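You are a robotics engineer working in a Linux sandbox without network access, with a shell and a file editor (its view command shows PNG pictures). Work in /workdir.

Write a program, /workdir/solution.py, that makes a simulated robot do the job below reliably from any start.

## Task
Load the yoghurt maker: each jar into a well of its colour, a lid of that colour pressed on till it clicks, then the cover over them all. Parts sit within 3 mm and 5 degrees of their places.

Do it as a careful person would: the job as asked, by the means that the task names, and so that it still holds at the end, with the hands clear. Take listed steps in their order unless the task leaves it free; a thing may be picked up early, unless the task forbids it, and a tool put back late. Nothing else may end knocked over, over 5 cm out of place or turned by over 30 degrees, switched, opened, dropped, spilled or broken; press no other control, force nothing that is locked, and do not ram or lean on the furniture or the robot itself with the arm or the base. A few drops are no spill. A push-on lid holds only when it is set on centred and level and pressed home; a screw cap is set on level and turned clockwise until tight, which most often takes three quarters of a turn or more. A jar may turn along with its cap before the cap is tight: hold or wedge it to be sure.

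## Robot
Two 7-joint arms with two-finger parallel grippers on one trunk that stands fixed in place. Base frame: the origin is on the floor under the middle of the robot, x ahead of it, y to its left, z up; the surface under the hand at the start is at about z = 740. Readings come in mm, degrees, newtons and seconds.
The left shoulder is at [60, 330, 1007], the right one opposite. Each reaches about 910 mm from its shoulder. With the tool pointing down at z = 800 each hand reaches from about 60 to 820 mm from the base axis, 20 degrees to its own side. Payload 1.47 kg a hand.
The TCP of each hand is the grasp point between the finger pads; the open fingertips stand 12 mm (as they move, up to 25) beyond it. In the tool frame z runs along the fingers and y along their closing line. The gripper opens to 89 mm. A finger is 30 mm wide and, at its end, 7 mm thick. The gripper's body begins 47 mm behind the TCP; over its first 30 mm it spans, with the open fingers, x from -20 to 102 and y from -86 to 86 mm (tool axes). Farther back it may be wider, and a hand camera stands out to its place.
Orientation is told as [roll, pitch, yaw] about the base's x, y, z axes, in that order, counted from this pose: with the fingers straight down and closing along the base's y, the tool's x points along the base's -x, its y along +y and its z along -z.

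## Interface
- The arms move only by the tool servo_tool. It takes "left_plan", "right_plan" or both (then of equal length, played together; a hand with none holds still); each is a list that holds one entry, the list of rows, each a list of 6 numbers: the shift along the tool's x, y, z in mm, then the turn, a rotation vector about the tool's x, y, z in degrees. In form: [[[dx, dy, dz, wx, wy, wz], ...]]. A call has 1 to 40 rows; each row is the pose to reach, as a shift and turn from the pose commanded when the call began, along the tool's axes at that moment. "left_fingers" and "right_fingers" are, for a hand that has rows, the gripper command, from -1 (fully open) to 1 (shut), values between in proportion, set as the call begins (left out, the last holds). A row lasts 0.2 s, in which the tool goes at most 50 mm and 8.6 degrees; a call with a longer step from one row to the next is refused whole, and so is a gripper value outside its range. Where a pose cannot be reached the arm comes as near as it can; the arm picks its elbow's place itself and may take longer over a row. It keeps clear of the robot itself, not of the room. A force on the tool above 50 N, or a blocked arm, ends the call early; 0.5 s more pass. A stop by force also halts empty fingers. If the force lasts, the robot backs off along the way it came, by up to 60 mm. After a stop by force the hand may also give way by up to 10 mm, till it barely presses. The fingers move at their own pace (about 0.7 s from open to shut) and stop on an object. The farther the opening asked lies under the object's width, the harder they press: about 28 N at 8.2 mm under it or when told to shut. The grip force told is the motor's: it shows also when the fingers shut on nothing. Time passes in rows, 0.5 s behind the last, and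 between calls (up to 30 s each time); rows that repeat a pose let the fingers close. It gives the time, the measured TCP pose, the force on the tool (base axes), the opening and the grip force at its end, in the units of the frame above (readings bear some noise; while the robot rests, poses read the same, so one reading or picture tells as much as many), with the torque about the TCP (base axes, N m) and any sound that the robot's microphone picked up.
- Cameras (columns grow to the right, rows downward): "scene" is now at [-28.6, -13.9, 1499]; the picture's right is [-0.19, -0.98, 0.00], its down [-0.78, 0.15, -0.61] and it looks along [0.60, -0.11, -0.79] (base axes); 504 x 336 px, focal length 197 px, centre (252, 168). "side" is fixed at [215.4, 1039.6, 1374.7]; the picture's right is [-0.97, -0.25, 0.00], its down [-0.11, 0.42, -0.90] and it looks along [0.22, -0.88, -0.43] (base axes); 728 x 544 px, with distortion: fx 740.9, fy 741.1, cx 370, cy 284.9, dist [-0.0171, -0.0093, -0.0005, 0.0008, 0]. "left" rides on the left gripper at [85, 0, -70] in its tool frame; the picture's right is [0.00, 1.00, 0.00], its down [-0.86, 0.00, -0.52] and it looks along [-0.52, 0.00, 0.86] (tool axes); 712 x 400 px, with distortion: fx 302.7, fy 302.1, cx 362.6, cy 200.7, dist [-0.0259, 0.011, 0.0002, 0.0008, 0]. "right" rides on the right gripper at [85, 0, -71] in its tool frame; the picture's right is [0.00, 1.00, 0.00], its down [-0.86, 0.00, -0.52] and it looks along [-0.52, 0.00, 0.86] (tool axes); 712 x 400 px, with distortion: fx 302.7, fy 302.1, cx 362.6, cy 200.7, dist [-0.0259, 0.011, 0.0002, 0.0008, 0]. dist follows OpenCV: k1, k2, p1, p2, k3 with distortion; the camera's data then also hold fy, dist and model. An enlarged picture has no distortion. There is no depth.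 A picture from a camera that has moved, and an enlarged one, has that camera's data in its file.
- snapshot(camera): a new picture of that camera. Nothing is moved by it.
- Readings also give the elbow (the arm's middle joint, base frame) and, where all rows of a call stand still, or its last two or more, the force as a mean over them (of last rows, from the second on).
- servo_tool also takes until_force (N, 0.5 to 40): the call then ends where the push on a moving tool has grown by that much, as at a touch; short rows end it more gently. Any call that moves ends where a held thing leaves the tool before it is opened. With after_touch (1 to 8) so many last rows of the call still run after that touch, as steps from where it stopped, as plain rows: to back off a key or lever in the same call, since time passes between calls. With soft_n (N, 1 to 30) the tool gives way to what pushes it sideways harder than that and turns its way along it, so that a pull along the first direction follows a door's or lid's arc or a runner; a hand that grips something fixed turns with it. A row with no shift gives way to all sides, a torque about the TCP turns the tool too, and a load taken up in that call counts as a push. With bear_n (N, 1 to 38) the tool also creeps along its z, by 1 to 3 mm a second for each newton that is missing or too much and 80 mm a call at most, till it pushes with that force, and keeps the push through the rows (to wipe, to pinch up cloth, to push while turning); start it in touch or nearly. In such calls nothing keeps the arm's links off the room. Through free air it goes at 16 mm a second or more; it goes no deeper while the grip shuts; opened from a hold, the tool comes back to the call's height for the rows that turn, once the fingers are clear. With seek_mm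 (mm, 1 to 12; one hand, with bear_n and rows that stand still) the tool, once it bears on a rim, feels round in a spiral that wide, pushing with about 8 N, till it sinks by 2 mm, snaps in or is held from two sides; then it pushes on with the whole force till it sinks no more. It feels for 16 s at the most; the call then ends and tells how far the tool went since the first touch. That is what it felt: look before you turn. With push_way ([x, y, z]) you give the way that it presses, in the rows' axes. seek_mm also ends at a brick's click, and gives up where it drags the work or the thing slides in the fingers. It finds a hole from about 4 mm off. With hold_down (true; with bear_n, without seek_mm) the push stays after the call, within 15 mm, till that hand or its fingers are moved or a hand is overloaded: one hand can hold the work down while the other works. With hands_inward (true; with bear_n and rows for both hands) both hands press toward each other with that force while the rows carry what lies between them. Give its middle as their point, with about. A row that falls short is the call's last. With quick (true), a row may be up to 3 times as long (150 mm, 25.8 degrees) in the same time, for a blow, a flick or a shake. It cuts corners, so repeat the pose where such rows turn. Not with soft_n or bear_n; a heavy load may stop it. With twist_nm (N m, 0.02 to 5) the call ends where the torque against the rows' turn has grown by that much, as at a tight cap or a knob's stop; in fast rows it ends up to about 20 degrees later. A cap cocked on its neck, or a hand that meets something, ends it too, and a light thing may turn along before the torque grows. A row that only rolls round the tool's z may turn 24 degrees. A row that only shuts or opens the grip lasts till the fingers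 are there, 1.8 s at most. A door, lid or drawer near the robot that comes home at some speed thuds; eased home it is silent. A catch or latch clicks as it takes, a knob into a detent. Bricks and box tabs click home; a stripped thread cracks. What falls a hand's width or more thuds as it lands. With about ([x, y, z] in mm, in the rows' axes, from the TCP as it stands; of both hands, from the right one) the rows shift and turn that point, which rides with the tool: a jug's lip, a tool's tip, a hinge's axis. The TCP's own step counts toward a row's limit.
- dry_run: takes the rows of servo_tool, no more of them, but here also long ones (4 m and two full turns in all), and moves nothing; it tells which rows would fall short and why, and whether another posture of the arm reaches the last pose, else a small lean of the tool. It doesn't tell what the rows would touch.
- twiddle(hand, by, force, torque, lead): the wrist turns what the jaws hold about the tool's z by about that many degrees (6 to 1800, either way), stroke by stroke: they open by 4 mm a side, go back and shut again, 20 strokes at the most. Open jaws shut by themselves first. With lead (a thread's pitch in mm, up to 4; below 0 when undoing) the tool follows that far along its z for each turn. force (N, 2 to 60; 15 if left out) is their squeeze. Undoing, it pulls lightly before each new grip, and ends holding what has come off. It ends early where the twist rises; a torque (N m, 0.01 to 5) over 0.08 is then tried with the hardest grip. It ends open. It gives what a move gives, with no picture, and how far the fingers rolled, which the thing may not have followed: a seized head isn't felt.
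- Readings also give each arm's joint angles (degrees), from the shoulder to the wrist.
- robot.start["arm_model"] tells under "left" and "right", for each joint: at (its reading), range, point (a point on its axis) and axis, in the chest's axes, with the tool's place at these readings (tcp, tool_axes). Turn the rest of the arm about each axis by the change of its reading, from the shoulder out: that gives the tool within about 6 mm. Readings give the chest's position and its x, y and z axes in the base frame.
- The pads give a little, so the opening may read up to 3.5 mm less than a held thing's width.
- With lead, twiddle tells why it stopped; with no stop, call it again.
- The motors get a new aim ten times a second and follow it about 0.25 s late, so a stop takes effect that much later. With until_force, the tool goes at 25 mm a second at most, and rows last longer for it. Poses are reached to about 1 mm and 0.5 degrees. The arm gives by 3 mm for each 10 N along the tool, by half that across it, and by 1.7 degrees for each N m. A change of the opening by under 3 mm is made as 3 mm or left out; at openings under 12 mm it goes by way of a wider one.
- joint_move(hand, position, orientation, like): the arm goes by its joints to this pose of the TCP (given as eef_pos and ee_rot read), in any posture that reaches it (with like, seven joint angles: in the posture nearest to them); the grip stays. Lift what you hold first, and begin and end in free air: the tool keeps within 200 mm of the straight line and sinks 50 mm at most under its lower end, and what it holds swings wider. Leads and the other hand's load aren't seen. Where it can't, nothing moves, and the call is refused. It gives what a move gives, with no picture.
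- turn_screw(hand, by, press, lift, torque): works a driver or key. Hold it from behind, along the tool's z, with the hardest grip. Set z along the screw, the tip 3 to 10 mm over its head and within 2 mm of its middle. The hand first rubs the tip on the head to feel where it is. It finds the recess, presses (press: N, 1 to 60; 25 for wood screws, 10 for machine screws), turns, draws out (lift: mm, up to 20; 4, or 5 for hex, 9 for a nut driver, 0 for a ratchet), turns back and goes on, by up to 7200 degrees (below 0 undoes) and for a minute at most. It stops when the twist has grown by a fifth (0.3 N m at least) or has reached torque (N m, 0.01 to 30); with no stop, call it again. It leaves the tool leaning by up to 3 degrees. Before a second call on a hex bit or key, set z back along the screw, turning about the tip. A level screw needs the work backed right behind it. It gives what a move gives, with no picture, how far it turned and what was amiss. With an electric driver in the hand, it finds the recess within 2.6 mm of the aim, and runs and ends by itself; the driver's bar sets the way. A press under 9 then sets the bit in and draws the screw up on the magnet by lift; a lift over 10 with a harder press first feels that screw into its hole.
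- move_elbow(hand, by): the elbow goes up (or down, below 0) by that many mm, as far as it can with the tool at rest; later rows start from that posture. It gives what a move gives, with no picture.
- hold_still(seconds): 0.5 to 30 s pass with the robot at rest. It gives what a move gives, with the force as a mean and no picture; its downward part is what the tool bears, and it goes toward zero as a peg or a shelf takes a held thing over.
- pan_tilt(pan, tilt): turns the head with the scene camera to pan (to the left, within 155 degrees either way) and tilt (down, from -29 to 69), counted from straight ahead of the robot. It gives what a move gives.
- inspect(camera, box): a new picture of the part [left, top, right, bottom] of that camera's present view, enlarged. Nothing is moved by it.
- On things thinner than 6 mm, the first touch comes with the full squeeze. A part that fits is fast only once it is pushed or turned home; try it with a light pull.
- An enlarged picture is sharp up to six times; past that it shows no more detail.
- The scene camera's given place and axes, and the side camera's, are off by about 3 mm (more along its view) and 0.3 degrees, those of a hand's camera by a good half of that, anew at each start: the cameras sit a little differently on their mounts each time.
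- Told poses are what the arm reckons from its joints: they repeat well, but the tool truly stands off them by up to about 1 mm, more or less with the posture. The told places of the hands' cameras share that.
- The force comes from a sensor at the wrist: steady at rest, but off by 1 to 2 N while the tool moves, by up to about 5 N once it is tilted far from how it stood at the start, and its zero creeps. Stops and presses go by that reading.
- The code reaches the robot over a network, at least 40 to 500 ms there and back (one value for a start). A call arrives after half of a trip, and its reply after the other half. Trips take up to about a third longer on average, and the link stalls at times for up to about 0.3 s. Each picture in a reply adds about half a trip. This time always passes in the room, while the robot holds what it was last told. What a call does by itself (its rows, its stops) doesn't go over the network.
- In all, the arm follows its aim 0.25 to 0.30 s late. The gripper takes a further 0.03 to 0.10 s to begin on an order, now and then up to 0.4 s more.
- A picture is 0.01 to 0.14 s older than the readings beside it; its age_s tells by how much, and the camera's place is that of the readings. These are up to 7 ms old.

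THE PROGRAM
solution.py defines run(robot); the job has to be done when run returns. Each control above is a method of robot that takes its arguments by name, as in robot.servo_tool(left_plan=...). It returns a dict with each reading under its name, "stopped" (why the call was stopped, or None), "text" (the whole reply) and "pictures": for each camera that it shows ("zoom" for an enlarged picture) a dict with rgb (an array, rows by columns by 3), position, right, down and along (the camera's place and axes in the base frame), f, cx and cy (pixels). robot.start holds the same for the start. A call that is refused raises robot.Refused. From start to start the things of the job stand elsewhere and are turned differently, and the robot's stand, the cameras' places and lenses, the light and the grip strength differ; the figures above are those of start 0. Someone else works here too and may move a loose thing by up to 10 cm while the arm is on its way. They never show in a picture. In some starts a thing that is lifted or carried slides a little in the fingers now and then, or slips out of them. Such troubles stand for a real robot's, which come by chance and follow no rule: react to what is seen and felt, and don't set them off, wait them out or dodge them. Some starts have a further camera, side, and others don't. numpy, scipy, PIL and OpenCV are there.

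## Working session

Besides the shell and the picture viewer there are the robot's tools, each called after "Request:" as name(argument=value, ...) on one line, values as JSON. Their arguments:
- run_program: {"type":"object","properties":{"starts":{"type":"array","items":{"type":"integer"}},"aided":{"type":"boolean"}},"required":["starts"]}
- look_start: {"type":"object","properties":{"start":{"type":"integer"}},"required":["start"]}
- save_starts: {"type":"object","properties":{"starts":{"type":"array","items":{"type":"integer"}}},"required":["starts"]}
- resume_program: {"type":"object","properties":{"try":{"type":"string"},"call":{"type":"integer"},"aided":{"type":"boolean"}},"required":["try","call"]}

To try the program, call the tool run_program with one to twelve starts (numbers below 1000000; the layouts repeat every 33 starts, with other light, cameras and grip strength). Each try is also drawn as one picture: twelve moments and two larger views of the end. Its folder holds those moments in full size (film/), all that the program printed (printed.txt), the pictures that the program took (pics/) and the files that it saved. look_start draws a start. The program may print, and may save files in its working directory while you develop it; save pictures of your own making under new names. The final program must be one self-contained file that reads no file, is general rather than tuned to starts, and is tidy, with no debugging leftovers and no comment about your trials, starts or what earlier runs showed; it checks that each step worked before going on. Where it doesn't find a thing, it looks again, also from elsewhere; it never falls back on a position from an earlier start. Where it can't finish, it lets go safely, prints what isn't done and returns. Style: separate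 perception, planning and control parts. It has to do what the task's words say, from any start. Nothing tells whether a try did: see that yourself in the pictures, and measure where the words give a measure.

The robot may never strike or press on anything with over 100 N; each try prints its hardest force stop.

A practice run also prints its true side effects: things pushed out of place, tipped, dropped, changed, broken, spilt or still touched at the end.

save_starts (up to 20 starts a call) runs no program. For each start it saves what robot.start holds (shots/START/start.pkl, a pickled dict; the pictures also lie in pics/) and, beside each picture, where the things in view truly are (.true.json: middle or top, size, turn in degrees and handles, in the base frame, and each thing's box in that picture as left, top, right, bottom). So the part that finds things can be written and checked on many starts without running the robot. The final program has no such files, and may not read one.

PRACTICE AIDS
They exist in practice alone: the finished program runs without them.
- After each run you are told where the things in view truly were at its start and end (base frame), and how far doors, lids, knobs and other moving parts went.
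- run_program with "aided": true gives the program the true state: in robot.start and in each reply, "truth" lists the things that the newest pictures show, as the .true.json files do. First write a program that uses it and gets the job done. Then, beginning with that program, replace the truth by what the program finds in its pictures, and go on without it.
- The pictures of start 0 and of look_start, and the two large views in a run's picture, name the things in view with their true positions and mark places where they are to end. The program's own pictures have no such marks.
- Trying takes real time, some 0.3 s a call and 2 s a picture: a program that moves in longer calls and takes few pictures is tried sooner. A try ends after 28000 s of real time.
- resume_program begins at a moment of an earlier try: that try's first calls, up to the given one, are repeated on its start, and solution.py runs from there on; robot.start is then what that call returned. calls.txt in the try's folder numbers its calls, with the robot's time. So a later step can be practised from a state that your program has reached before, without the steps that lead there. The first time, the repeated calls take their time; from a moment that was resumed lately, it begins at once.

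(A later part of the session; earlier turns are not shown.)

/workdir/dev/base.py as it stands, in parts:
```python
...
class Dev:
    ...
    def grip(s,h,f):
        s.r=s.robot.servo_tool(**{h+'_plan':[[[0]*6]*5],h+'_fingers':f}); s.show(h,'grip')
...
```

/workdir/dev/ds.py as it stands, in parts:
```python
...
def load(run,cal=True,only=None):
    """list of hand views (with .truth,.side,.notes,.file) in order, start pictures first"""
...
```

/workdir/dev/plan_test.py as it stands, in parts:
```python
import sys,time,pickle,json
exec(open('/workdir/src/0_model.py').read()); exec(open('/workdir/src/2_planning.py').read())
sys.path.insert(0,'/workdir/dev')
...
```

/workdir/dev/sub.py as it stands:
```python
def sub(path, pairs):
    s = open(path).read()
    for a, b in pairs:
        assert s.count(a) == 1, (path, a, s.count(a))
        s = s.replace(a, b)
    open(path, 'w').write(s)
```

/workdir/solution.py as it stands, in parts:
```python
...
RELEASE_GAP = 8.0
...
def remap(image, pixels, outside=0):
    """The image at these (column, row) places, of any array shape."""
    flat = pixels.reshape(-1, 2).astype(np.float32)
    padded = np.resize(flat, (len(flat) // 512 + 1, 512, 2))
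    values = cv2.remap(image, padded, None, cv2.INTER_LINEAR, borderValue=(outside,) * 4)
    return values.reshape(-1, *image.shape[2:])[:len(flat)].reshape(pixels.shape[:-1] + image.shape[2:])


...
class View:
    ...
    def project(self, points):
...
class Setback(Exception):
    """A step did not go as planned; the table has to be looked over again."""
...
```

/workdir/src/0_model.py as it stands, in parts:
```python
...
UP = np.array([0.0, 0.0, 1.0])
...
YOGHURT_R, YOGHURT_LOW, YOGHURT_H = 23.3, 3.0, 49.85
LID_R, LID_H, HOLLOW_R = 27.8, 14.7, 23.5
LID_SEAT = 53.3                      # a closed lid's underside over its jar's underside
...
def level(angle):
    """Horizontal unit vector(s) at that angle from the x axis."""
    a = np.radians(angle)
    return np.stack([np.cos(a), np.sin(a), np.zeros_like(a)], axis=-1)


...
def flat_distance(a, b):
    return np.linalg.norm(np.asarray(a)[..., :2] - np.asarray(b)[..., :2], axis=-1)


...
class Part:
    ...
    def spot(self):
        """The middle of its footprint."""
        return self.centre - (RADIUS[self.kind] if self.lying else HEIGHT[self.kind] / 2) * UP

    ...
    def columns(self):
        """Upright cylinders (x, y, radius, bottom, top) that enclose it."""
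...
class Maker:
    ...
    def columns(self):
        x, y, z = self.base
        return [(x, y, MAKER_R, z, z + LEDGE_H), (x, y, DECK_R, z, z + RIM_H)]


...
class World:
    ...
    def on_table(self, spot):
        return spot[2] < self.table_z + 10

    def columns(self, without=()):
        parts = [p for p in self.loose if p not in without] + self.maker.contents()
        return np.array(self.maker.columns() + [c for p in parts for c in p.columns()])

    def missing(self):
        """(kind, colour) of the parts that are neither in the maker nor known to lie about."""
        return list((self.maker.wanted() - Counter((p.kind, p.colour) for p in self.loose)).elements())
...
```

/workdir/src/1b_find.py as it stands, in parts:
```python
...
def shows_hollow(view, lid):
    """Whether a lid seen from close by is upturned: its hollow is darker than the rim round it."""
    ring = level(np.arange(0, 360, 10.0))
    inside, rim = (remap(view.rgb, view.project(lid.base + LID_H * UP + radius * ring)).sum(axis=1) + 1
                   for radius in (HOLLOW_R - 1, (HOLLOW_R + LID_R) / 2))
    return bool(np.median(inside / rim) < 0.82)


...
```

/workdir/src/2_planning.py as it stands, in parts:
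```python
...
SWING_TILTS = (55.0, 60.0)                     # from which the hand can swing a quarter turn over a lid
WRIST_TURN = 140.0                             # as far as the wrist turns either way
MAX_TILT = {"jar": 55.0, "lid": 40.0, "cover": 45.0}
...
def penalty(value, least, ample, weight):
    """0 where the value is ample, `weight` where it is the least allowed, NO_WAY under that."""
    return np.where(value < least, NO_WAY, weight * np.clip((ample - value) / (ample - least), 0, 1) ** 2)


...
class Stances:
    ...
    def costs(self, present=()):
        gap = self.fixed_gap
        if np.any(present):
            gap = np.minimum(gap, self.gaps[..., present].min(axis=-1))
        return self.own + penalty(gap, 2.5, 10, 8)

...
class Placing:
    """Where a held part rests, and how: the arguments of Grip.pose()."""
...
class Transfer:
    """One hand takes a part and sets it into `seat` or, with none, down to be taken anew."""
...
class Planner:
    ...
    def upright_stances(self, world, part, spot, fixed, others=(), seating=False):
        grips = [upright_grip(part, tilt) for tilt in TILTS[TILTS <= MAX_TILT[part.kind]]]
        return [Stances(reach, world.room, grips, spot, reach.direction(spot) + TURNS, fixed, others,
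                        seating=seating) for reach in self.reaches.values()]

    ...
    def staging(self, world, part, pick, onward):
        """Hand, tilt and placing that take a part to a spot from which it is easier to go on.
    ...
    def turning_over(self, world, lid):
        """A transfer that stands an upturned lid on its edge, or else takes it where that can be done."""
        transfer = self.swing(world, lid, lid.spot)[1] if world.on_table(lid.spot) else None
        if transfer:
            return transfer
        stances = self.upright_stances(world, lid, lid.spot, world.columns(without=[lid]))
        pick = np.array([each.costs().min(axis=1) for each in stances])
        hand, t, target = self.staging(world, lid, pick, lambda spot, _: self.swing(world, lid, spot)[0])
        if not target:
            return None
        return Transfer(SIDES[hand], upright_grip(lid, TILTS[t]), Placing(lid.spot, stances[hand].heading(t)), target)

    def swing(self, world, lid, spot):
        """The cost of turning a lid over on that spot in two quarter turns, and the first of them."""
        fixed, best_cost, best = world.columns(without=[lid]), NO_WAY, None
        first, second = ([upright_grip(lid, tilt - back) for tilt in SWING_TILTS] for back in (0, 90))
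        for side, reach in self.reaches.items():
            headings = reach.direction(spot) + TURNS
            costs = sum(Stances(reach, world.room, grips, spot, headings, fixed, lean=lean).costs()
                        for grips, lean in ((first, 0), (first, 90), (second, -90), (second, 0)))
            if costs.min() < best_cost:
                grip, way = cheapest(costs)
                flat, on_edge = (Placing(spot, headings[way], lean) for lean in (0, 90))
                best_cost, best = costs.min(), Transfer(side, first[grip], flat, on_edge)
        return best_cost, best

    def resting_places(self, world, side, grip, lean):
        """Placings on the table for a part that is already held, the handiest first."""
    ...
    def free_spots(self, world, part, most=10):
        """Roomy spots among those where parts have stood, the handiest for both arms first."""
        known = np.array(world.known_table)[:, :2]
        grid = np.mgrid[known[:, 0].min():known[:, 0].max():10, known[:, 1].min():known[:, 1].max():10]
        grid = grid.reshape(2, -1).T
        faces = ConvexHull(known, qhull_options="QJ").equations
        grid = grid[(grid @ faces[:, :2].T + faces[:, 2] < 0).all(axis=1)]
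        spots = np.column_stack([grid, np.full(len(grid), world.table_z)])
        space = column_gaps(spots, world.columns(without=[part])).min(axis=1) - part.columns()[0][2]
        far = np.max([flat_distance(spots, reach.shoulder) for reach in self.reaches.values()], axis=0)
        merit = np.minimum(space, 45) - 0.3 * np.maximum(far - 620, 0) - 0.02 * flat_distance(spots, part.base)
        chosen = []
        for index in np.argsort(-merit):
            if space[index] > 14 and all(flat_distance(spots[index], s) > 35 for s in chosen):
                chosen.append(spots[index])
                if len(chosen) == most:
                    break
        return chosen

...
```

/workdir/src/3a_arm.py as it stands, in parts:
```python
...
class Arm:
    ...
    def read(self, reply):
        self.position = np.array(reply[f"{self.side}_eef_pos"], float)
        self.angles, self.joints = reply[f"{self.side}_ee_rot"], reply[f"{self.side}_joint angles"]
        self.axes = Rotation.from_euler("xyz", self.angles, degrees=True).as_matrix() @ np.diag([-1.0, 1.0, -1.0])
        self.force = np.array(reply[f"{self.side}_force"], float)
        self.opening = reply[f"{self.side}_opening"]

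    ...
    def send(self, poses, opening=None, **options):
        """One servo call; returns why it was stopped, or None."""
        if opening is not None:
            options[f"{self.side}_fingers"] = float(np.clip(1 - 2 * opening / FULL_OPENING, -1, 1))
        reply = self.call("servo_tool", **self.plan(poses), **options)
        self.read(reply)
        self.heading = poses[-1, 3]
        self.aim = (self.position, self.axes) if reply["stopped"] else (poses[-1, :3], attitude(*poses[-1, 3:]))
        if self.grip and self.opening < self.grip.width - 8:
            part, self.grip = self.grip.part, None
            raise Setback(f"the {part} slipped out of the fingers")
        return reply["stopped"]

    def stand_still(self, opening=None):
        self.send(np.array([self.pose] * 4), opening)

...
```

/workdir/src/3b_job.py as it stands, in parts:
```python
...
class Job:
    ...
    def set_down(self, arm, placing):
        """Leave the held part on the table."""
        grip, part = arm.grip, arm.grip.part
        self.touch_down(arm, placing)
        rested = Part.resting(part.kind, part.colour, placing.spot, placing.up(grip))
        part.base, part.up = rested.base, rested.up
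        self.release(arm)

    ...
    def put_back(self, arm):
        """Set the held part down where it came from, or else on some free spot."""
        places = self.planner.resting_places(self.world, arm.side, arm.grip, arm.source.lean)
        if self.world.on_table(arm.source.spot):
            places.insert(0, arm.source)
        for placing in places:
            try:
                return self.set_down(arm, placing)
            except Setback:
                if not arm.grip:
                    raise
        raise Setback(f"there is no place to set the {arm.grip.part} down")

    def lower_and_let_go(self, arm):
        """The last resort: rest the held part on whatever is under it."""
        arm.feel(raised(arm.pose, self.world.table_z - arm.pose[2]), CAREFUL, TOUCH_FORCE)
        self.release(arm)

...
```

```bash
cd /workdir && cat > dev/t32.py <<'E'
import pickle,re,glob,numpy as np
for run in sorted(glob.glob('runs/02[89]_*')+glob.glob('runs/03[0-9]_*')):
    try: L=pickle.load(open(run+'/log.pkl','rb'))
    except Exception: continue
    for m in re.finditer(r'turn (\w+) (\w+) lid \[(.*?)\] (-?\d+) call (\d+)',open(run+'/printed.txt').read()):
        s,col,c=m[1],m[2],int(m[5]); spot=np.array(m[3].split(),float)
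        out=[]
        for n,kw,r in L[c-2:c+17]:
            if n!='servo_tool': continue
            T=[t for t in r['truth'] if t['name']==col+' jar lid' and np.linalg.norm(np.array(t['centre'][:2])-spot[:2])<45]
            out.append('%s:%s'%(round(r[s+'_opening']),('%d,%d,%d/%d'%(*(np.array(T[0]['centre'])-spot),T[0]['tilt'])) if T else '-'))
        print(run[5:],col,m[4],spot,' '.join(out))
E
python3 dev/t32.py
```

```text
028_start0 yellow -63 [404. 146. 740.] 56:-1,1,8/0 56:-1,1,95/0 56:1,1,67/89 56:2,0,32/90 56:2,-1,28/90 64:4,0,28/90 64:4,1,27/90 55:2,-1,28/90 55:1,-1,99/90 55:1,0,48/179 55:1,1,12/179 55:2,1,8/179 64:-
028_start0 yellow -63 [406. 146. 740.] 55:-1,1,8/180 55:-1,1,96/180 55:0,2,68/91 55:1,0,34/90 55:2,-1,28/90 64:1,-1,27/90 64:1,-1,27/90 55:1,-2,27/90 55:0,-1,99/90 55:0,2,47/0 55:-1,0,12/1 55:-1,0,8/1 64:0,0,7/0
028_start43 yellow -67 [478.  68. 741.] 56:0,0,7/0 56:0,0,94/0 56:0,-1,68/90 56:1,-2,33/90 56:0,-2,27/90 64:3,-1,27/90 64:4,-1,26/90 55:2,-2,27/90 55:2,-3,114/91 55:0,-1,46/179 55:-1,1,11/178 55:-1,1,7/179 64:-
028_start43 yellow -67 [477.  71. 737.] 55:1,-2,11/180 55:1,-2,99/180 55:0,1,69/90 55:-1,0,35/90 55:-1,0,30/90 64:-1,0,31/90 64:-1,0,31/90 55:1,0,31/90 55:1,0,110/90 55:-1,1,47/0 55:-1,1,13/0 55:0,1,11/0 64:0,1,10/0
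028_start5 red 91 [ 537. -197.  737.] 56:2,0,11/0 56:2,0,155/0 56:0,-1,67/90 56:0,4,31/90 56:0,5,31/90 64:4,5,30/90 64:4,5,30/90 55:0,6,31/90 55:0,5,166/90 55:0,-1,46/179 55:1,0,11/179 64:1,0,10/180 64:1,0,10/180
028_start5 red 81 [ 535. -197.  737.] 56:2,1,10/180 56:2,0,154/180 56:0,-2,67/90 56:1,1,31/90 56:1,1,31/90 64:4,1,31/90 64:5,0,30/90 55:1,1,31/90 55:0,2,159/90 55:-1,-3,45/1 55:1,1,11/1 55:2,1,11/1 64:2,1,10/0
029_start46 yellow 6 [525.  71. 741.] 55:2,-1,7/0 55:2,0,102/0 55:0,1,67/90 55:0,0,32/90 55:0,0,27/90 63:1,-2,27/90 63:0,0,27/90 56:1,0,27/90 56:1,-1,115/90 56:0,-1,45/179 56:-3,0,10/179 56:-2,0,7/180 64:-2,0,6/180
029_start46 yellow 6 [522.  71. 742.] 55:1,0,6/180 55:0,0,101/180 55:4,1,67/88 55:-2,1,31/88 55:-2,1,26/88 64:- 64:- 0:- 69:- 69:- 89:- 89:- 89:-
029_start47 blue -57 [445. 172. 741.] 55:2,0,7/0 55:3,0,94/0 55:3,-1,67/90 55:3,0,32/90 55:3,-1,27/90 64:-1,-3,27/90 64:-2,-3,26/90 55:1,-2,27/90 55:1,-2,115/90 55:1,0,47/178 55:1,0,10/178 55:1,0,7/178 64:1,0,6/180
029_start47 blue -57 [444. 172. 739.] 55:2,0,9/180 55:2,0,96/180 55:5,-4,70/90 55:2,0,32/90 55:2,-1,29/90 64:1,-1,29/90 64:1,-1,29/90 55:1,-1,29/90 55:1,-1,109/90 55:1,1,47/1 55:0,1,11/1 55:1,1,9/1 64:1,1,8/0
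029_start55 yellow -42 [ 410. -371.  740.] 56:1,0,8/0 56:0,0,128/0 56:0,1,67/90 56:2,0,31/90 56:2,0,28/90 64:-1,-4,28/90 64:-1,-3,27/90 55:2,-1,28/90 55:1,-2,139/90 55:0,1,46/179 55:1,0,11/180 55:1,0,8/180 64:1,0,7/180
029_start55 yellow -42 [ 410. -371.  741.] 55:2,0,6/180 55:1,0,126/180 55:0,2,67/90 55:1,1,31/90 55:2,1,27/90 64:1,1,27/90 64:1,1,27/90 55:1,-1,27/90 55:0,-1,139/90 55:-1,3,46/1 55:1,1,10/1 55:1,1,7/1 64:1,1,6/0
029_start63 blue -33 [ 534. -310.  743.] 56:-2,-2,5/0 56:-2,-2,76/1 56:-3,-2,66/90 56:0,-2,31/90 56:0,-3,25/90 64:2,1,24/90 64:2,0,24/90 55:1,-2,25/90 55:0,-2,80/90 55:-5,0,44/178 55:-2,0,10/178 55:-1,0,5/179 64:-
029_start63 blue -32 [ 536. -308.  743.] 55:-3,-2,4/180 55:-3,-2,76/179 55:-4,-1,67/90 55:-1,-2,32/90 55:-1,-2,25/90 64:-1,-2,25/90 64:-1,-2,25/90 55:-1,-2,25/90 55:0,-2,80/90 55:-4,-2,45/0 55:-3,-1,11/0 55:-3,-1,5/0 63:-3,-1,4/0
```

```bash
cd /workdir && cp -r src dev/src_v5 && python3 - <<'E'
import sys; sys.path.insert(0,'dev')
from sub import sub
sub('src/0_model.py',[("LID_R, LID_H, HOLLOW_R = 27.8, 14.7, 23.5","LID_R, LID_H, HOLLOW_R = 27.8, 14.7, 24.0"),
('''        return spot[2] < self.table_z + 10

''','''        return spot[2] < self.table_z + 10

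    def inset(self, spots):
        """How far these spots lie within the stretch of table on which parts have been seen."""
        faces = ConvexHull(np.array(self.known_table)[:, :2], qhull_options="QJ").equations
        return -(spots[..., :2] @ faces[:, :2].T + faces[:, 2]).max(axis=-1)

''')])
sub('src/1b_find.py',[('''    """Whether a lid seen from close by is upturned: its hollow is darker than the rim round it."""
    ring = level(np.arange(0, 360, 10.0))
    inside, rim = (remap(view.rgb, view.project(lid.base + LID_H * UP + radius * ring)).sum(axis=1) + 1
                   for radius in (HOLLOW_R - 1, (HOLLOW_R + LID_R) / 2))
    return bool(np.median(inside / rim) < 0.82)
''','''    """Whether a lid seen from close by is upturned: its hollow's wall is darker than the rim round it."""
    ring = level(np.arange(0, 360, 10.0))
    rim, *wall = (remap(view.rgb, view.project(lid.base + LID_H * UP + radius * ring)).sum(axis=1) + 1
                  for radius in ((HOLLOW_R + LID_R) / 2, *np.linspace(HOLLOW_R - 2, HOLLOW_R, 5)))
    return bool(np.median(np.min(wall, axis=0) / rim) < 0.78)
''')])
sub('src/2_planning.py',[('''        grid = grid.reshape(2, -1).T
        faces = ConvexHull(known, qhull_options="QJ").equations
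        grid = grid[(grid @ faces[:, :2].T + faces[:, 2] < 0).all(axis=1)]
        spots = np.column_stack([grid, np.full(len(grid), world.table_z)])
''','''        spots = np.column_stack([*grid.reshape(2, -1), np.full(grid[0].size, world.table_z)])
        spots = spots[world.inset(spots) > 0]
'''),
('''        transfer = self.swing(world, lid, lid.spot)[1] if world.on_table(lid.spot) else None
        if transfer:
            return transfer
        stances = self.upright_stances(world, lid, lid.spot, world.columns(without=[lid]))
        pick = np.array([each.costs().min(axis=1) for each in stances])
        hand, t, target = self.staging(world, lid, pick, lambda spot, _: self.swing(world, lid, spot)[0])
        if not target:
            return None
        return Transfer(''','''        def onward(spot, _):             # it may topple, so it is kept from the table's edge
            return self.swing(world, lid, spot)[0] + penalty(world.inset(spot), 0, 2 * LID_R, 30)

        on_the_spot = self.swing(world, lid, lid.spot)[1] if world.on_table(lid.spot) else None
        if on_the_spot and (world.inset(lid.spot) > LID_R or lid.times_staged):
            return on_the_spot
        stances = self.upright_stances(world, lid, lid.spot, world.columns(without=[lid]))
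        pick = np.array([each.costs().min(axis=1) for each in stances])
        hand, t, target = self.staging(world, lid, pick, onward)
        if not target:
            return on_the_spot
        return Transfer('''),
("flat, on_edge = (Placing(spot, headings[way], lean) for lean in (0, 90))","flat, on_edge = (Placing(spot, headings[way], lean) for lean in (0, ON_EDGE))"),
('''WRIST_TURN = 140.0 ''','''ON_EDGE = 88.0                                 # a lid on its edge is steadiest leaning to its heavy, closed side
WRIST_TURN = 140.0 '''),
])
sub('src/3b_job.py',[('''        """Set the held part down where it came from, or else on some free spot."""
        places = self.planner.resting_places(self.world, arm.side, arm.grip, arm.source.lean)
        if self.world.on_table(arm.source.spot):
            places.insert(0, arm.source)
        for placing in places:
            try:
                return self.set_down(arm, placing)
            except Setback:
                if not arm.grip:
                    raise
        raise Setback(f"there is no place to set the {arm.grip.part} down")
''','''        """Set the held part down where it came from, or else on some free spot."""
        places = self.planner.resting_places(self.world, arm.side, arm.grip, arm.source.lean)
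        if self.world.on_table(arm.source.spot):
            places.insert(0, arm.source)
        early_touches = 0
        for placing in places:
            try:
                return self.set_down(arm, placing)
            except Setback as setback:
                if not arm.grip:
                    raise
                early_touches += not isinstance(setback, OutOfReach)
            if early_touches == 3:       # at every spot alike: it hangs lower in the fingers than it seems
                return self.lower_and_let_go(arm)
        raise Setback(f"there is no place to set the {arm.grip.part} down")
''')])
E
cat > dev/exp_lean.py <<'E'


# ---- development experiment: turn one lid over again and again, at several leans ----
_fill, _turn, _hollow = Job.fill, Job.turn_over, shows_hollow
BIAS = [2, 2, 3, 3, 4, 4, 5, 5, 1, 1, -1, -1, -2, -2]
STATE = {"turns": 0}
class Done(BaseException): pass
def true_lid(robot, lid):
    r = next(l[2] for l in robot.log[::-1] if l[0] == "snapshot")
    return min((t for t in r["truth"] if t["name"].endswith("lid")), key=lambda t: flat_distance(t["centre"], lid.spot))
def fill(self, kind):
    if kind == "lid":
        lids = [p for p in self.world.loose if p.kind == "lid"]
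        lid = min(lids, key=lambda p: flat_distance(p.spot, STATE["spot"])) if "spot" in STATE else max(lids, key=lambda p: p.base[1])
        lid.upturned = True
        STATE["robot"] = self.arms["left"].robot
    _fill(self, kind)
def shows_hollow(view, part):
    print("  look: hollow", _hollow(view, part), "true tilt", true_lid(STATE["robot"], part)["tilt"])
    return part.upturned
def turn_over(self, arm, on_edge):
    lid = arm.grip.part
    if STATE["turns"] == len(BIAS): raise Done
    bias = BIAS[STATE["turns"]]; STATE["turns"] += 1
    STATE["spot"] = on_edge.spot
    on_edge.lean = 90 - bias * (1 if true_lid(arm.robot, lid)["tilt"] > 90 else -1)
    print("turn", arm.side, lid, on_edge.spot.round(), round(on_edge.heading), "call", len(arm.robot.log), "bias", bias, "inset", self.world.inset(on_edge.spot).round())
    _turn(self, arm, on_edge)
    lid.upturned = True
Job.fill, Job.turn_over = fill, turn_over
MAX_FRUITLESS = 12
_run2 = run
def run(robot):
    try: _run2(robot)
    except Done: pass
E
sh dev/build.sh; cat dev/exp_lean.py >> solution.py; cat dev/flip_test.py | head -40
```

```text
1901 solution.py
import sys
sys.path.insert(0,'/workdir/dev')
from plan_test import *
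for n in map(int,sys.argv[2:]):
  out=[]; t0=time.time()
  for k in range(3):
    rng=np.random.default_rng([int(sys.argv[1]),n,k])
    w,P=make(n)
    for p in [p for p in w.loose if p.kind=='jar']: w.count_in(p,[s for s in w.maker.vacant('jar') if s.colour==p.colour][0])
    lids=[p for p in w.loose if p.kind=='lid']; rng.shuffle(lids); gone=rng.integers(0,7)
    for p in lids[1:1+gone]: w.count_in(p,[s for s in w.maker.vacant('lid') if s.colour==p.colour][0])
    p=lids[0]
    for _ in range(50):
        q=p.spot+rng.uniform(0,120)*level(rng.uniform(-100,100))
        if column_gaps(q,w.columns(without=[p])).min()>29 and w.room.clearance((q+10*UP)[None]).min()>29: p.base=q; break
    p.upturned=True; out.append(f'[{p.spot[0]:.0f},{p.spot[1]:.0f} left{7-gone}]')
    for _ in range(3):
        tr=P.turning_over(w,p)
        if tr is None: out.append('STUCK'); break
        c=P.swing(w,p,p.spot)[0]
        out.append(step(w,P,tr)+(f' c{c:.0f}' if tr.target.lean else f'@{p.spot[0]:.0f},{p.spot[1]:.0f}'))
        if tr.target.lean: break
  print(n,f'{time.time()-t0:.0f}s',' '.join(out),flush=True)
```

Request:
run_program(starts=[46,47], aided=true)

```text
start 46: the program ran to its end; ended at 843 s after 470 calls; force stops 0; side effects: yogurt lid on the floor; picture: runs/030_start46/film.png
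truly, at the start (base frame, mm): yoghurt maker middle [730.0, -90.0, 765.0], turned -90.0 degrees; blueberry yoghurt jar middle [728.0, 89.0, 772.0], turned 99.0 degrees; maple yoghurt jar middle [768.0, 178.0, 772.0], turned -125.0 degrees; strawberry yoghurt jar middle [742.0, 315.0, 772.0], turned -38.0 degrees; maple yoghurt jar middle [613.0, 84.0, 772.0], turned 44.0 degrees; blueberry yoghurt jar middle [820.0, 260.0, 772.0], turned -90.0 degrees; strawberry yoghurt jar middle [661.0, 268.0, 772.0], turned 0.0 degrees; maple yoghurt jar middle [670.0, 172.0, 772.0], turned -115.0 degrees; yoghurt maker cover middle [817.0, -372.0, 796.0], turned -85.0 degrees; blue jar lid middle [565.0, -13.0, 747.0], turned -1.0 degrees; yellow jar lid middle [631.0, -401.0, 747.0], turned 104.0 degrees; red jar lid middle [565.0, -87.0, 747.0], turned -3.0 degrees; yellow jar lid middle [562.0, 165.0, 747.0], turned 0.0 degrees; blue jar lid middle [611.0, -266.0, 747.0], turned 144.0 degrees; red jar lid middle [506.0, 245.0, 747.0], turned -159.0 degrees; yellow jar lid middle [549.0, -177.0, 747.0], turned -12.0 degrees
truly, at the end (base frame, mm): 
Setback: the red jar is no longer where it was
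  look: hollow False true tilt 0
  look: hollow False true tilt 0
turn left red lid [665. 171. 741.] -85 call 279 bias 2 inset 117.0
Setback: the red lid slipped out of the fingers
  look: hollow False true tilt 0
  look: hollow False true tilt 0
turn left red lid [665. 171. 742.] -85 call 346 bias 2 inset 117.0
Setback: the red lid slipped out of the fingers
  look: hollow False true tilt 0
turn left yellow lid [561. 165. 742.] -53 call 444 bias 3 inset 48.0
Stopped: ValueError('min() iterable argument is empty')
Not done: the blue lid of well 0 is not in place
Not done: the red lid of well 1 is not in place
Not done: the yellow lid of well 2 is not in place
Not done: the blue lid of well 3 is not in place
Not done: the yellow lid of well 4 is not in place
Not done: the red lid of well 5 is not in place
Not done: the yellow lid of well 6 is not in place
Not done: the cover is not in place

start 47: the program ran to its end; ended at 1045 s after 545 calls; force stops 0; side effects: none; picture: runs/030_start47/film.png
truly, at the start (base frame, mm): yoghurt maker middle [627.0, -102.0, 765.0], turned -88.0 degrees; blueberry yoghurt jar middle [621.0, 189.0, 772.0], turned -105.0 degrees; maple yoghurt jar middle [719.0, 81.0, 772.0], turned 8.0 degrees; strawberry yoghurt jar middle [474.0, 264.0, 772.0], turned 30.0 degrees; maple yoghurt jar middle [536.0, 96.0, 772.0], turned -115.0 degrees; blueberry yoghurt jar middle [742.0, 283.0, 772.0], turned 167.0 degrees; strawberry yoghurt jar middle [702.0, 181.0, 772.0], turned -92.0 degrees; maple yoghurt jar middle [633.0, 91.0, 772.0], turned 38.0 degrees; yoghurt maker cover middle [687.0, -397.0, 796.0], turned -62.0 degrees; blue jar lid middle [447.0, 172.0, 747.0], turned 47.0 degrees; yellow jar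 lid middle [454.0, -232.0, 747.0], turned 15.0 degrees; red jar lid middle [447.0, -38.0, 747.0], turned -79.0 degrees; yellow jar lid middle [630.0, 284.0, 747.0], turned 123.0 degrees; blue jar lid middle [415.0, -324.0, 747.0], turned 157.0 degrees; red jar lid middle [436.0, 61.0, 747.0], turned -115.0 degrees; yellow jar lid middle [448.0, -123.0, 747.0], turned 163.0 degrees
truly, at the end (base frame, mm): 
Setback: the yellow jar slipped out of the fingers
Setback: the yellow jar is no longer where it was
  look: hollow False true tilt 0
  look: hollow False true tilt 0
turn left yellow lid [555. 142. 740.] 14 call 328 bias 2 inset 113.0
  look: hollow True true tilt 180
turn left yellow lid [555. 142. 740.] 14 call 357 bias 2 inset 113.0
  look: hollow False true tilt 0
turn left yellow lid [555. 142. 740.] 14 call 386 bias 3 inset 113.0
  look: hollow True true tilt 180
turn left yellow lid [555. 142. 740.] 14 call 415 bias 3 inset 113.0
  look: hollow False true tilt 0
turn left yellow lid [555. 142. 740.] 14 call 444 bias 4 inset 113.0
  look: hollow True true tilt 180
turn left yellow lid [555. 142. 740.] 14 call 473 bias 4 inset 113.0
  look: hollow False true tilt 0
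turn left yellow lid [555. 142. 740.] 14 call 502 bias 5 inset 113.0
Setback: the fingers did not close on the yellow lid
Stopped: ValueError('min() iterable argument is empty')
Not done: the blue lid of well 0 is not in place
Not done: the red lid of well 1 is not in place
Not done: the yellow lid of well 2 is not in place
Not done: the blue lid of well 3 is not in place
Not done: the yellow lid of well 4 is not in place
Not done: the red lid of well 5 is not in place
Not done: the yellow lid of well 6 is not in place
Not done: the cover is not in place
```

```bash
cd /workdir && python3 dev/t32.py | grep ^030; python3 - <<'E'
import pickle, numpy as np
L=pickle.load(open('runs/030_start46/log.pkl','rb'))
for i in list(range(270,286))+list(range(340,362))+list(range(440,462)):
    n,kw,r=L[i]
    s='left'
    t=[x for x in r.get('truth',[]) if 'lid' in x['name'] and x['centre'][1]>100 and (i>400 or x['name'][0]=='r')]
    if n=='servo_tool': print(i,r['time_s'],r.get(s+'_eef_pos'),r.get(s+'_ee_rot'),r.get(s+'_opening'),r.get(s+'_force'),(r.get('stopped') or '')[:60],[(x['centre'],x.get('tilt')) for x in t], 'heard' in r['text'] and r['text'][r['text'].index('heard'):][:60])
    else: print(i,n)
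E
```

```text
030_start46 red -85 [665. 171. 741.] 55:1,0,7/0 55:1,1,102/0 55:0,-1,67/92 55:0,0,32/92 55:0,0,27/92 64:2,1,27/90 64:-2,1,27/90 55:0,2,27/90 55:0,1,114/91 0:- 0:- 89:-
030_start46 red -85 [665. 171. 742.] 56:1,0,6/0 56:0,0,102/0 56:0,0,66/92 56:0,0,32/92 56:0,-1,26/92 64:3,0,26/90 64:4,1,25/90 55:1,0,26/90 55:0,0,106/90 55:0,-1,45/179 3:-25,-8,7/180 3:- 89:-
030_start46 yellow -53 [561. 165. 742.] 55:1,-1,6/0 55:1,0,101/0 55:1,1,68/96 55:1,0,32/96 55:1,0,26/96 64:1,3,26/90 64:-2,2,26/90 55:-1,2,26/90 55:-1,2,106/90 55:1,0,47/179 55:1,1,12/179 55:1,1,6/180 64:-
030_start47 yellow 14 [555. 142. 740.] 56:3,-1,8/0 56:3,-1,104/0 56:1,1,68/91 56:2,1,32/92 56:2,0,28/92 64:2,-3,27/90 64:2,-2,28/90 55:2,0,28/90 55:2,1,115/90 55:2,1,48/179 55:0,0,11/179 55:0,0,8/180 64:0,0,7/180
030_start47 yellow 14 [555. 142. 740.] 55:0,0,7/180 55:0,1,103/180 55:5,2,68/91 55:1,0,32/92 55:1,1,28/91 64:1,3,28/90 64:2,0,28/90 55:2,0,28/90 55:1,0,115/90 55:0,1,47/0 55:-2,0,11/1 55:-1,-1,8/0 64:-1,-1,7/0
030_start47 yellow 14 [555. 142. 740.] 55:-1,-1,8/0 55:-1,-1,103/0 55:2,1,68/93 55:1,0,32/93 55:2,0,28/93 64:0,2,28/90 64:0,0,28/90 55:0,0,28/90 55:0,1,115/91 55:1,0,47/178 55:-3,0,10/178 55:-2,0,8/178 64:-3,0,7/180
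030_start47 yellow 14 [555. 142. 740.] 55:-2,-1,7/180 55:-3,-1,103/180 55:5,2,69/93 55:1,0,32/93 55:1,0,28/93 64:3,-2,28/90 64:2,2,28/90 55:3,0,28/90 55:2,0,115/90 55:0,1,47/0 55:-1,0,11/0 55:0,0,8/0 64:0,0,7/0
030_start47 yellow 14 [555. 142. 740.] 55:0,0,8/0 55:0,0,103/0 55:1,1,68/94 55:1,1,32/94 55:1,1,28/94 64:0,-1,28/90 64:0,-1,28/90 55:0,0,27/90 55:-1,0,115/90 55:1,0,47/179 55:-1,0,10/179 55:0,0,8/179 64:-1,0,7/180
030_start47 yellow 14 [555. 142. 740.] 55:0,0,7/180 55:-1,-1,104/180 55:5,2,69/94 55:1,0,32/94 55:1,0,28/94 64:3,0,28/90 64:3,0,28/90 55:3,1,27/90 55:2,1,115/90 55:-4,0,43/1 55:1,0,12/2 55:1,0,8/0 64:1,0,7/0
030_start47 yellow 14 [555. 142. 740.] 55:1,0,8/0 55:0,0,103/5 55:1,1,69/99 55:2,1,44/110 55:3,2,30/110 64:32,14,7/180 64:- 64:- 64:- 0:- 69:- 69:- 89:- 89:-
270 dry_run
271 dry_run
272 459.1 [665.1, 171.7, 827.4] [0.0, 0.1, 164.8] 64.3 [0.5, 0.3, -0.3]  [([666.0, 171.0, 747.0], 0)] False
273 463.4 [663.0, 186.1, 806.0] [0.4, 59.9, 95.9] 68.4 [0.6, -0.8, -0.4]  [([666.0, 171.0, 747.0], 0)] False
274 snapshot
275 464.9 [663.7, 187.2, 802.3] [-0.6, 60.0, 94.5] 68.4 [0.4, -0.7, -0.4]  [([666.0, 171.0, 747.0], 0)] False
276 467.9 [664.2, 186.2, 766.5] [-0.6, 60.0, 94.5] 68.4 [0.3, -0.6, -0.3]  [([666.0, 171.0, 747.0], 0)] False
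277 469.6 [664.3, 186.5, 766.6] [-0.6, 60.0, 94.5] 54.8 [0.2, -0.6, -0.4]  [([666.0, 171.0, 748.0], 0)] False
278 snapshot
279 dry_run
280 472.2 [664.3, 187.0, 862.1] [0.4, 59.9, 95.3] 54.8 [0.6, -0.6, -0.6]  [([666.0, 172.0, 843.0], 0)] False
281 477.5 [667.2, 150.9, 822.5] [0.0, -31.8, 95.5] 54.8 [0.3, 0.4, -0.4]  [([665.0, 170.0, 808.0], 92)] False
282 snapshot
283 480.6 [666.5, 152.1, 787.4] [0.0, -31.9, 95.0] 54.8 [0.4, 0.5, -0.5]  [([665.0, 171.0, 773.0], 92)] False
284 483.0 [666.8, 151.8, 782.5] [0.1, -32.0, 95.0] 54.8 [0.1, 0.5, 0.0] stopped in row 9 (left hand): the force on the tool changed  [([665.0, 171.0, 768.0], 92)] False
285 484.5 [666.8, 151.8, 782.5] [0.1, -32.0, 95.0] 64.3 [0.3, 0.4, -0.5]  [([667.0, 172.0, 768.0], 90)] False
340 582.3 [663.5, 186.0, 806.6] [0.2, 60.0, 95.3] 68.8 [0.4, -0.6, -0.6]  [([666.0, 171.0, 747.0], 0)] False
341 snapshot
342 584.0 [664.4, 186.7, 803.3] [0.2, 60.0, 95.3] 68.8 [0.3, -0.7, -0.6]  [([666.0, 171.0, 747.0], 0)] False
343 587.0 [664.2, 186.6, 766.9] [0.2, 60.0, 95.3] 68.8 [0.3, -0.6, -0.4]  [([666.0, 171.0, 747.0], 0)] False
344 588.9 [664.2, 186.6, 767.1] [0.2, 60.0, 95.3] 55.5 [0.3, -0.5, -0.5]  [([666.0, 171.0, 748.0], 0)] False
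345 snapshot
346 dry_run
347 591.6 [663.6, 186.8, 863.2] [0.2, 59.9, 95.3] 55.5 [0.1, -0.6, -0.8]  [([665.0, 171.0, 844.0], 0)] False
348 596.8 [666.7, 150.8, 823.3] [-0.2, -31.8, 95.5] 55.5 [0.3, 0.6, -0.6]  [([665.0, 171.0, 808.0], 92)] False
349 snapshot
350 599.9 [666.9, 150.4, 789.0] [-0.3, -31.8, 95.5] 55.5 [0.3, 0.6, -0.7]  [([665.0, 171.0, 774.0], 92)] False
351 602.5 [667.2, 150.4, 783.2] [-0.2, -31.9, 95.5] 55.5 [0.1, 0.8, 0.1] stopped in row 10 (left hand): the force on the tool changed [([665.0, 170.0, 768.0], 92)] False
352 604.0 [667.2, 150.3, 783.1] [0.4, -32.0, 95.2] 63.6 [0.2, 0.6, -0.4]  [([668.0, 171.0, 768.0], 90)] False
353 608.5 [663.5, 190.9, 774.8] [0.3, 59.5, 95.1] 63.6 [0.5, -0.6, -0.7]  [([669.0, 172.0, 767.0], 90)] False
354 610.1 [663.6, 191.9, 775.2] [0.3, 59.8, 95.2] 55.2 [0.4, -0.7, -0.7]  [([666.0, 171.0, 768.0], 90)] False
355 snapshot
356 dry_run
357 612.6 [663.5, 191.3, 854.7] [0.3, 59.8, 95.1] 55.2 [0.6, -0.7, -0.8]  [([665.0, 171.0, 848.0], 90)] False
358 617.9 [665.4, 163.1, 807.5] [-0.3, -30.2, 95.5] 55.2 [0.5, 0.6, -0.6]  [([665.0, 170.0, 787.0], 179)] False
359 snapshot
360 620.2 [666.3, 164.7, 782.0] [0.4, -30.1, 95.3] 2.8 [0.4, 0.5, -0.3] stopped in row 7 (left hand): the held thing left the tool;  [([640.0, 163.0, 749.0], 180)] False
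361 624.7 [359.5, 420.8, 1076.6] [0.2, 0.0, 179.9] 2.8 [0.5, 0.3, -0.5]  [([377.0, 395.0, 1046.0], 150)] False
440 784.9 [551.8, 177.5, 803.6] [-0.1, 60.0, 126.7] 68.8 [0.4, -0.7, -0.4]  [([562.0, 165.0, 747.0], 0), ([727.0, 718.0, 7.0], 180)] False
441 787.9 [552.0, 177.1, 767.1] [-0.1, 60.0, 126.6] 68.8 [0.2, -0.7, -0.6]  [([562.0, 165.0, 747.0], 0), ([727.0, 718.0, 7.0], 180)] False
442 789.6 [552.0, 177.1, 767.2] [-0.1, 60.0, 126.6] 55.2 [-0.1, -0.7, -0.4]  [([562.0, 164.0, 748.0], 0), ([727.0, 718.0, 7.0], 180)] False
443 snapshot
444 dry_run
445 792.3 [552.0, 177.3, 862.7] [-0.1, 60.0, 126.6] 55.2 [0.0, -0.6, -0.7]  [([562.0, 165.0, 843.0], 0), ([727.0, 718.0, 7.0], 180)] False
446 797.5 [574.1, 150.1, 824.0] [-0.1, -32.8, 126.9] 55.2 [-0.1, 0.5, -0.4]  [([562.0, 166.0, 810.0], 96), ([727.0, 718.0, 7.0], 180)] False
447 snapshot
448 800.6 [574.5, 148.6, 787.8] [0.3, -33.1, 126.7] 55.2 [-0.1, 0.5, -0.5]  [([562.0, 165.0, 774.0], 96), ([727.0, 718.0, 7.0], 180)] False
449 803.1 [574.5, 148.4, 782.5] [0.3, -33.2, 126.7] 55.2 [-0.3, 0.5, 0.1] stopped in row 9 (left hand): the force on the tool changed  [([562.0, 165.0, 768.0], 96), ([727.0, 718.0, 7.0], 180)] False
450 804.6 [574.5, 148.4, 782.5] [0.3, -33.2, 126.7] 64.3 [-0.1, 0.5, -0.4]  [([562.0, 168.0, 768.0], 90), ([727.0, 718.0, 7.0], 180)] False
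451 809.0 [548.5, 181.5, 774.1] [-0.4, 60.0, 126.6] 64.3 [0.2, -0.8, -0.5]  [([559.0, 167.0, 768.0], 90), ([727.0, 718.0, 7.0], 180)] False
452 810.7 [548.5, 181.5, 774.1] [-0.4, 60.0, 126.6] 55.2 [0.1, -0.8, -0.5]  [([560.0, 167.0, 768.0], 90), ([727.0, 718.0, 7.0], 180)] False
453 snapshot
454 dry_run
455 813.2 [548.1, 181.4, 854.1] [0.3, 60.2, 127.2] 55.2 [0.1, -0.7, -0.7]  [([560.0, 167.0, 848.0], 90), ([727.0, 718.0, 7.0], 180)] False
456 818.4 [565.3, 160.2, 806.7] [0.2, -30.0, 126.4] 55.2 [-0.1, 0.5, -0.5]  [([562.0, 165.0, 789.0], 179), ([727.0, 718.0, 7.0], 180)] False
457 snapshot
458 821.5 [565.7, 160.8, 771.6] [0.2, -29.9, 126.9] 55.2 [0.0, 0.5, -0.6]  [([562.0, 166.0, 754.0], 179), ([727.0, 718.0, 7.0], 180)] False
459 823.9 [566.0, 160.7, 766.4] [0.1, -29.9, 126.9] 55.2 [-0.3, 0.5, 0.1] stopped in row 9 (left hand): the force on the tool changed  [([562.0, 166.0, 748.0], 180), ([727.0, 718.0, 7.0], 180)] False
460 825.3 [566.0, 160.7, 766.4] [0.1, -29.9, 126.9] 64.3 [-0.2, 0.4, -0.3]  [] False
461 827.2 [565.3, 160.9, 778.6] [0.1, -29.9, 126.9] 64.3 [0.0, 0.4, -0.4]  [] False
```

```bash
cd /workdir && python3 - <<'E'
import pickle,glob
for f in sorted(glob.glob('runs/*/log.pkl')):
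    try: L=pickle.load(open(f,'rb'))
    except Exception as e: continue
    out=[]
    for l in L:
        if l[0]=='servo_tool' and 'left the tool' in (l[2].get('stopped') or ''):
            s='left' if 'left_plan' in l[1] else 'right'; out.append(l[2][s+'_opening'])
    if out: print(f[5:-8],out,end='; ')
E
```

```text
012_start99 [0.0]; 013_start3 [0.0, 0.0]; 013_start4 [0.0]; 015_start99 [0.0, 0.0]; 016_start46 [0.0]; 017_start4 [0.0]; 017_start50 [18.4]; 019_start38 [0.0, 0.0]; 019_start39 [0.0, 0.0]; 019_start49 [0.0]; 020_start47 [4.8, 0.0]; 020_start49 [0.0]; 020_start58 [0.0]; 020_start60 [0.0]; 024_start71 [0.0]; 024_start73 [20.4]; 024_start76 [12.0]; 029_start47 [0.0, 0.0]; 029_start73 [0.0]; 030_start46 [0.0, 2.8]; 030_start47 [0.0]; 
```

```bash
cd /workdir && python3 - <<'E'
import sys; sys.path.insert(0,'dev')
from sub import sub
sub('src/3a_arm.py',[('''            part, self.grip = self.grip.part, None
''','''            part, self.grip = self.grip.part, None
            self.stand_still(self.opening + RELEASE_GAP)      # they may have caught it again by its wall
''')])
sub('src/2_planning.py',[("ON_EDGE = 88.0 ","ON_EDGE = 87.0 ")])
E
cat >> dev/exp_flip.py <<'E'
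_turn3 = Job.turn_over
def turn_over3(self, arm, on_edge):
    if not STATE["turns"]: on_edge.lean = 93.0
    _turn3(self, arm, on_edge)
Job.turn_over = turn_over3
E
sh dev/build.sh final; (timeout 560 python3 dev/flip_test.py 1 0 3 5 9 13 17 > /tmp/f1.txt &  timeout 560 python3 dev/flip_test.py 1 20 22 25 28 30 32 > /tmp/f2.txt; wait); cat /tmp/f1.txt /tmp/f2.txt; sh dev/build.sh; cat dev/exp_flip.py >> solution.py
```

```text
1870 solution.py
0 25s [496,-15 left1] l15(-28,-38)>S@449,30 l60(-3,-3)>L c30 [405,-56 left3] l60(-108,-108)>L c32 [414,-198 left5] l5(-36,-30)>S@459,100 l60(-65,-65)>L c30
3 18s [422,19 left7] l60(-76,-76)>L c30 [482,108 left7] l60(-63,-63)>L c30 [405,-439 left1] r0(-18,35)>S@451,-53 l60(-9,-9)>L c30
5 32s [553,-376 left2] r0(-5,30)>S@609,-19 l60(48,48)>L c34 [573,-388 left1] r0(14,35)>S@599,41 l60(-93,-93)>L c32 [580,-299 left5] r0(-2,33)>S@639,41 l60(58,58)>L c34
9 22s [566,38 left5] l60(20,20)>L c31 [513,-284 left6] r10(-59,42)>S@592,148 l60(-54,-54)>L c30 [607,9 left4] r0(77,38)>S@562,68 l60(12,12)>L c31
13 19s [570,-13 left5] l60(-114,-114)>L c49 [632,-419 left4] r0(-34,36)>S@596,59 l60(33,33)>L c32 [646,-409 left4] r5(-8,36)>S@596,59 l60(33,33)>L c32
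17 18s [438,49 left7] l0(-37,-37)>S@500,3 l60(-72,-72)>L c30 [471,-241 left6] l5(-54,-43)>S@490,-77 r60(-5,-5)>L c30 [462,42 left7] l0(-36,-40)>S@490,-37 r60(-1,-1)>L c30
20 10s [603,105 left4] l60(-78,-78)>L c31 [616,103 left4] l60(-82,-82)>L c32 [679,-282 left6] r-5(-96,-2)>S@623,37 l55(52,52)>L c39
22 16s [424,69 left6] l60(-1,-1)>L c30 [419,-263 left6] r0(-19,39)>S@497,26 l60(0,0)>L c30 [431,182 left6] l0(-22,-31)>S@447,96 l60(-66,-66)>L c30
25 20s [560,95 left6] l60(40,40)>L c33 [772,274 left7] l10(-4,-13)>S@554,216 l60(-48,-48)>L c30 [503,119 left4] l0(-25,-25)>S@534,106 l60(10,10)>L c30
28 33s [486,-422 left2] r5(-12,39)>S@454,-13 l60(-6,-6)>L c30 [431,-179 left4] r20(12,42)>S@474,47 l60(-69,-69)>L c30 [458,-419 left5] r5(-13,38)>S@484,7 l60(-2,-2)>L c30
30 4s [578,115 left7] l60(12,12)>L c30 [680,-368 left6] r60(81,81)>L c34 [583,-288 left7] r60(-30,-30)>L c30
32 19s [516,-142 left3] l0(-61,-28)>S@572,59 l60(-78,-78)>L c31 [536,-421 left2] r0(4,37)>S@572,59 l60(-78,-78)>L c31 [574,83 left2] l60(-71,-71)>L c31
1902 solution.py
```

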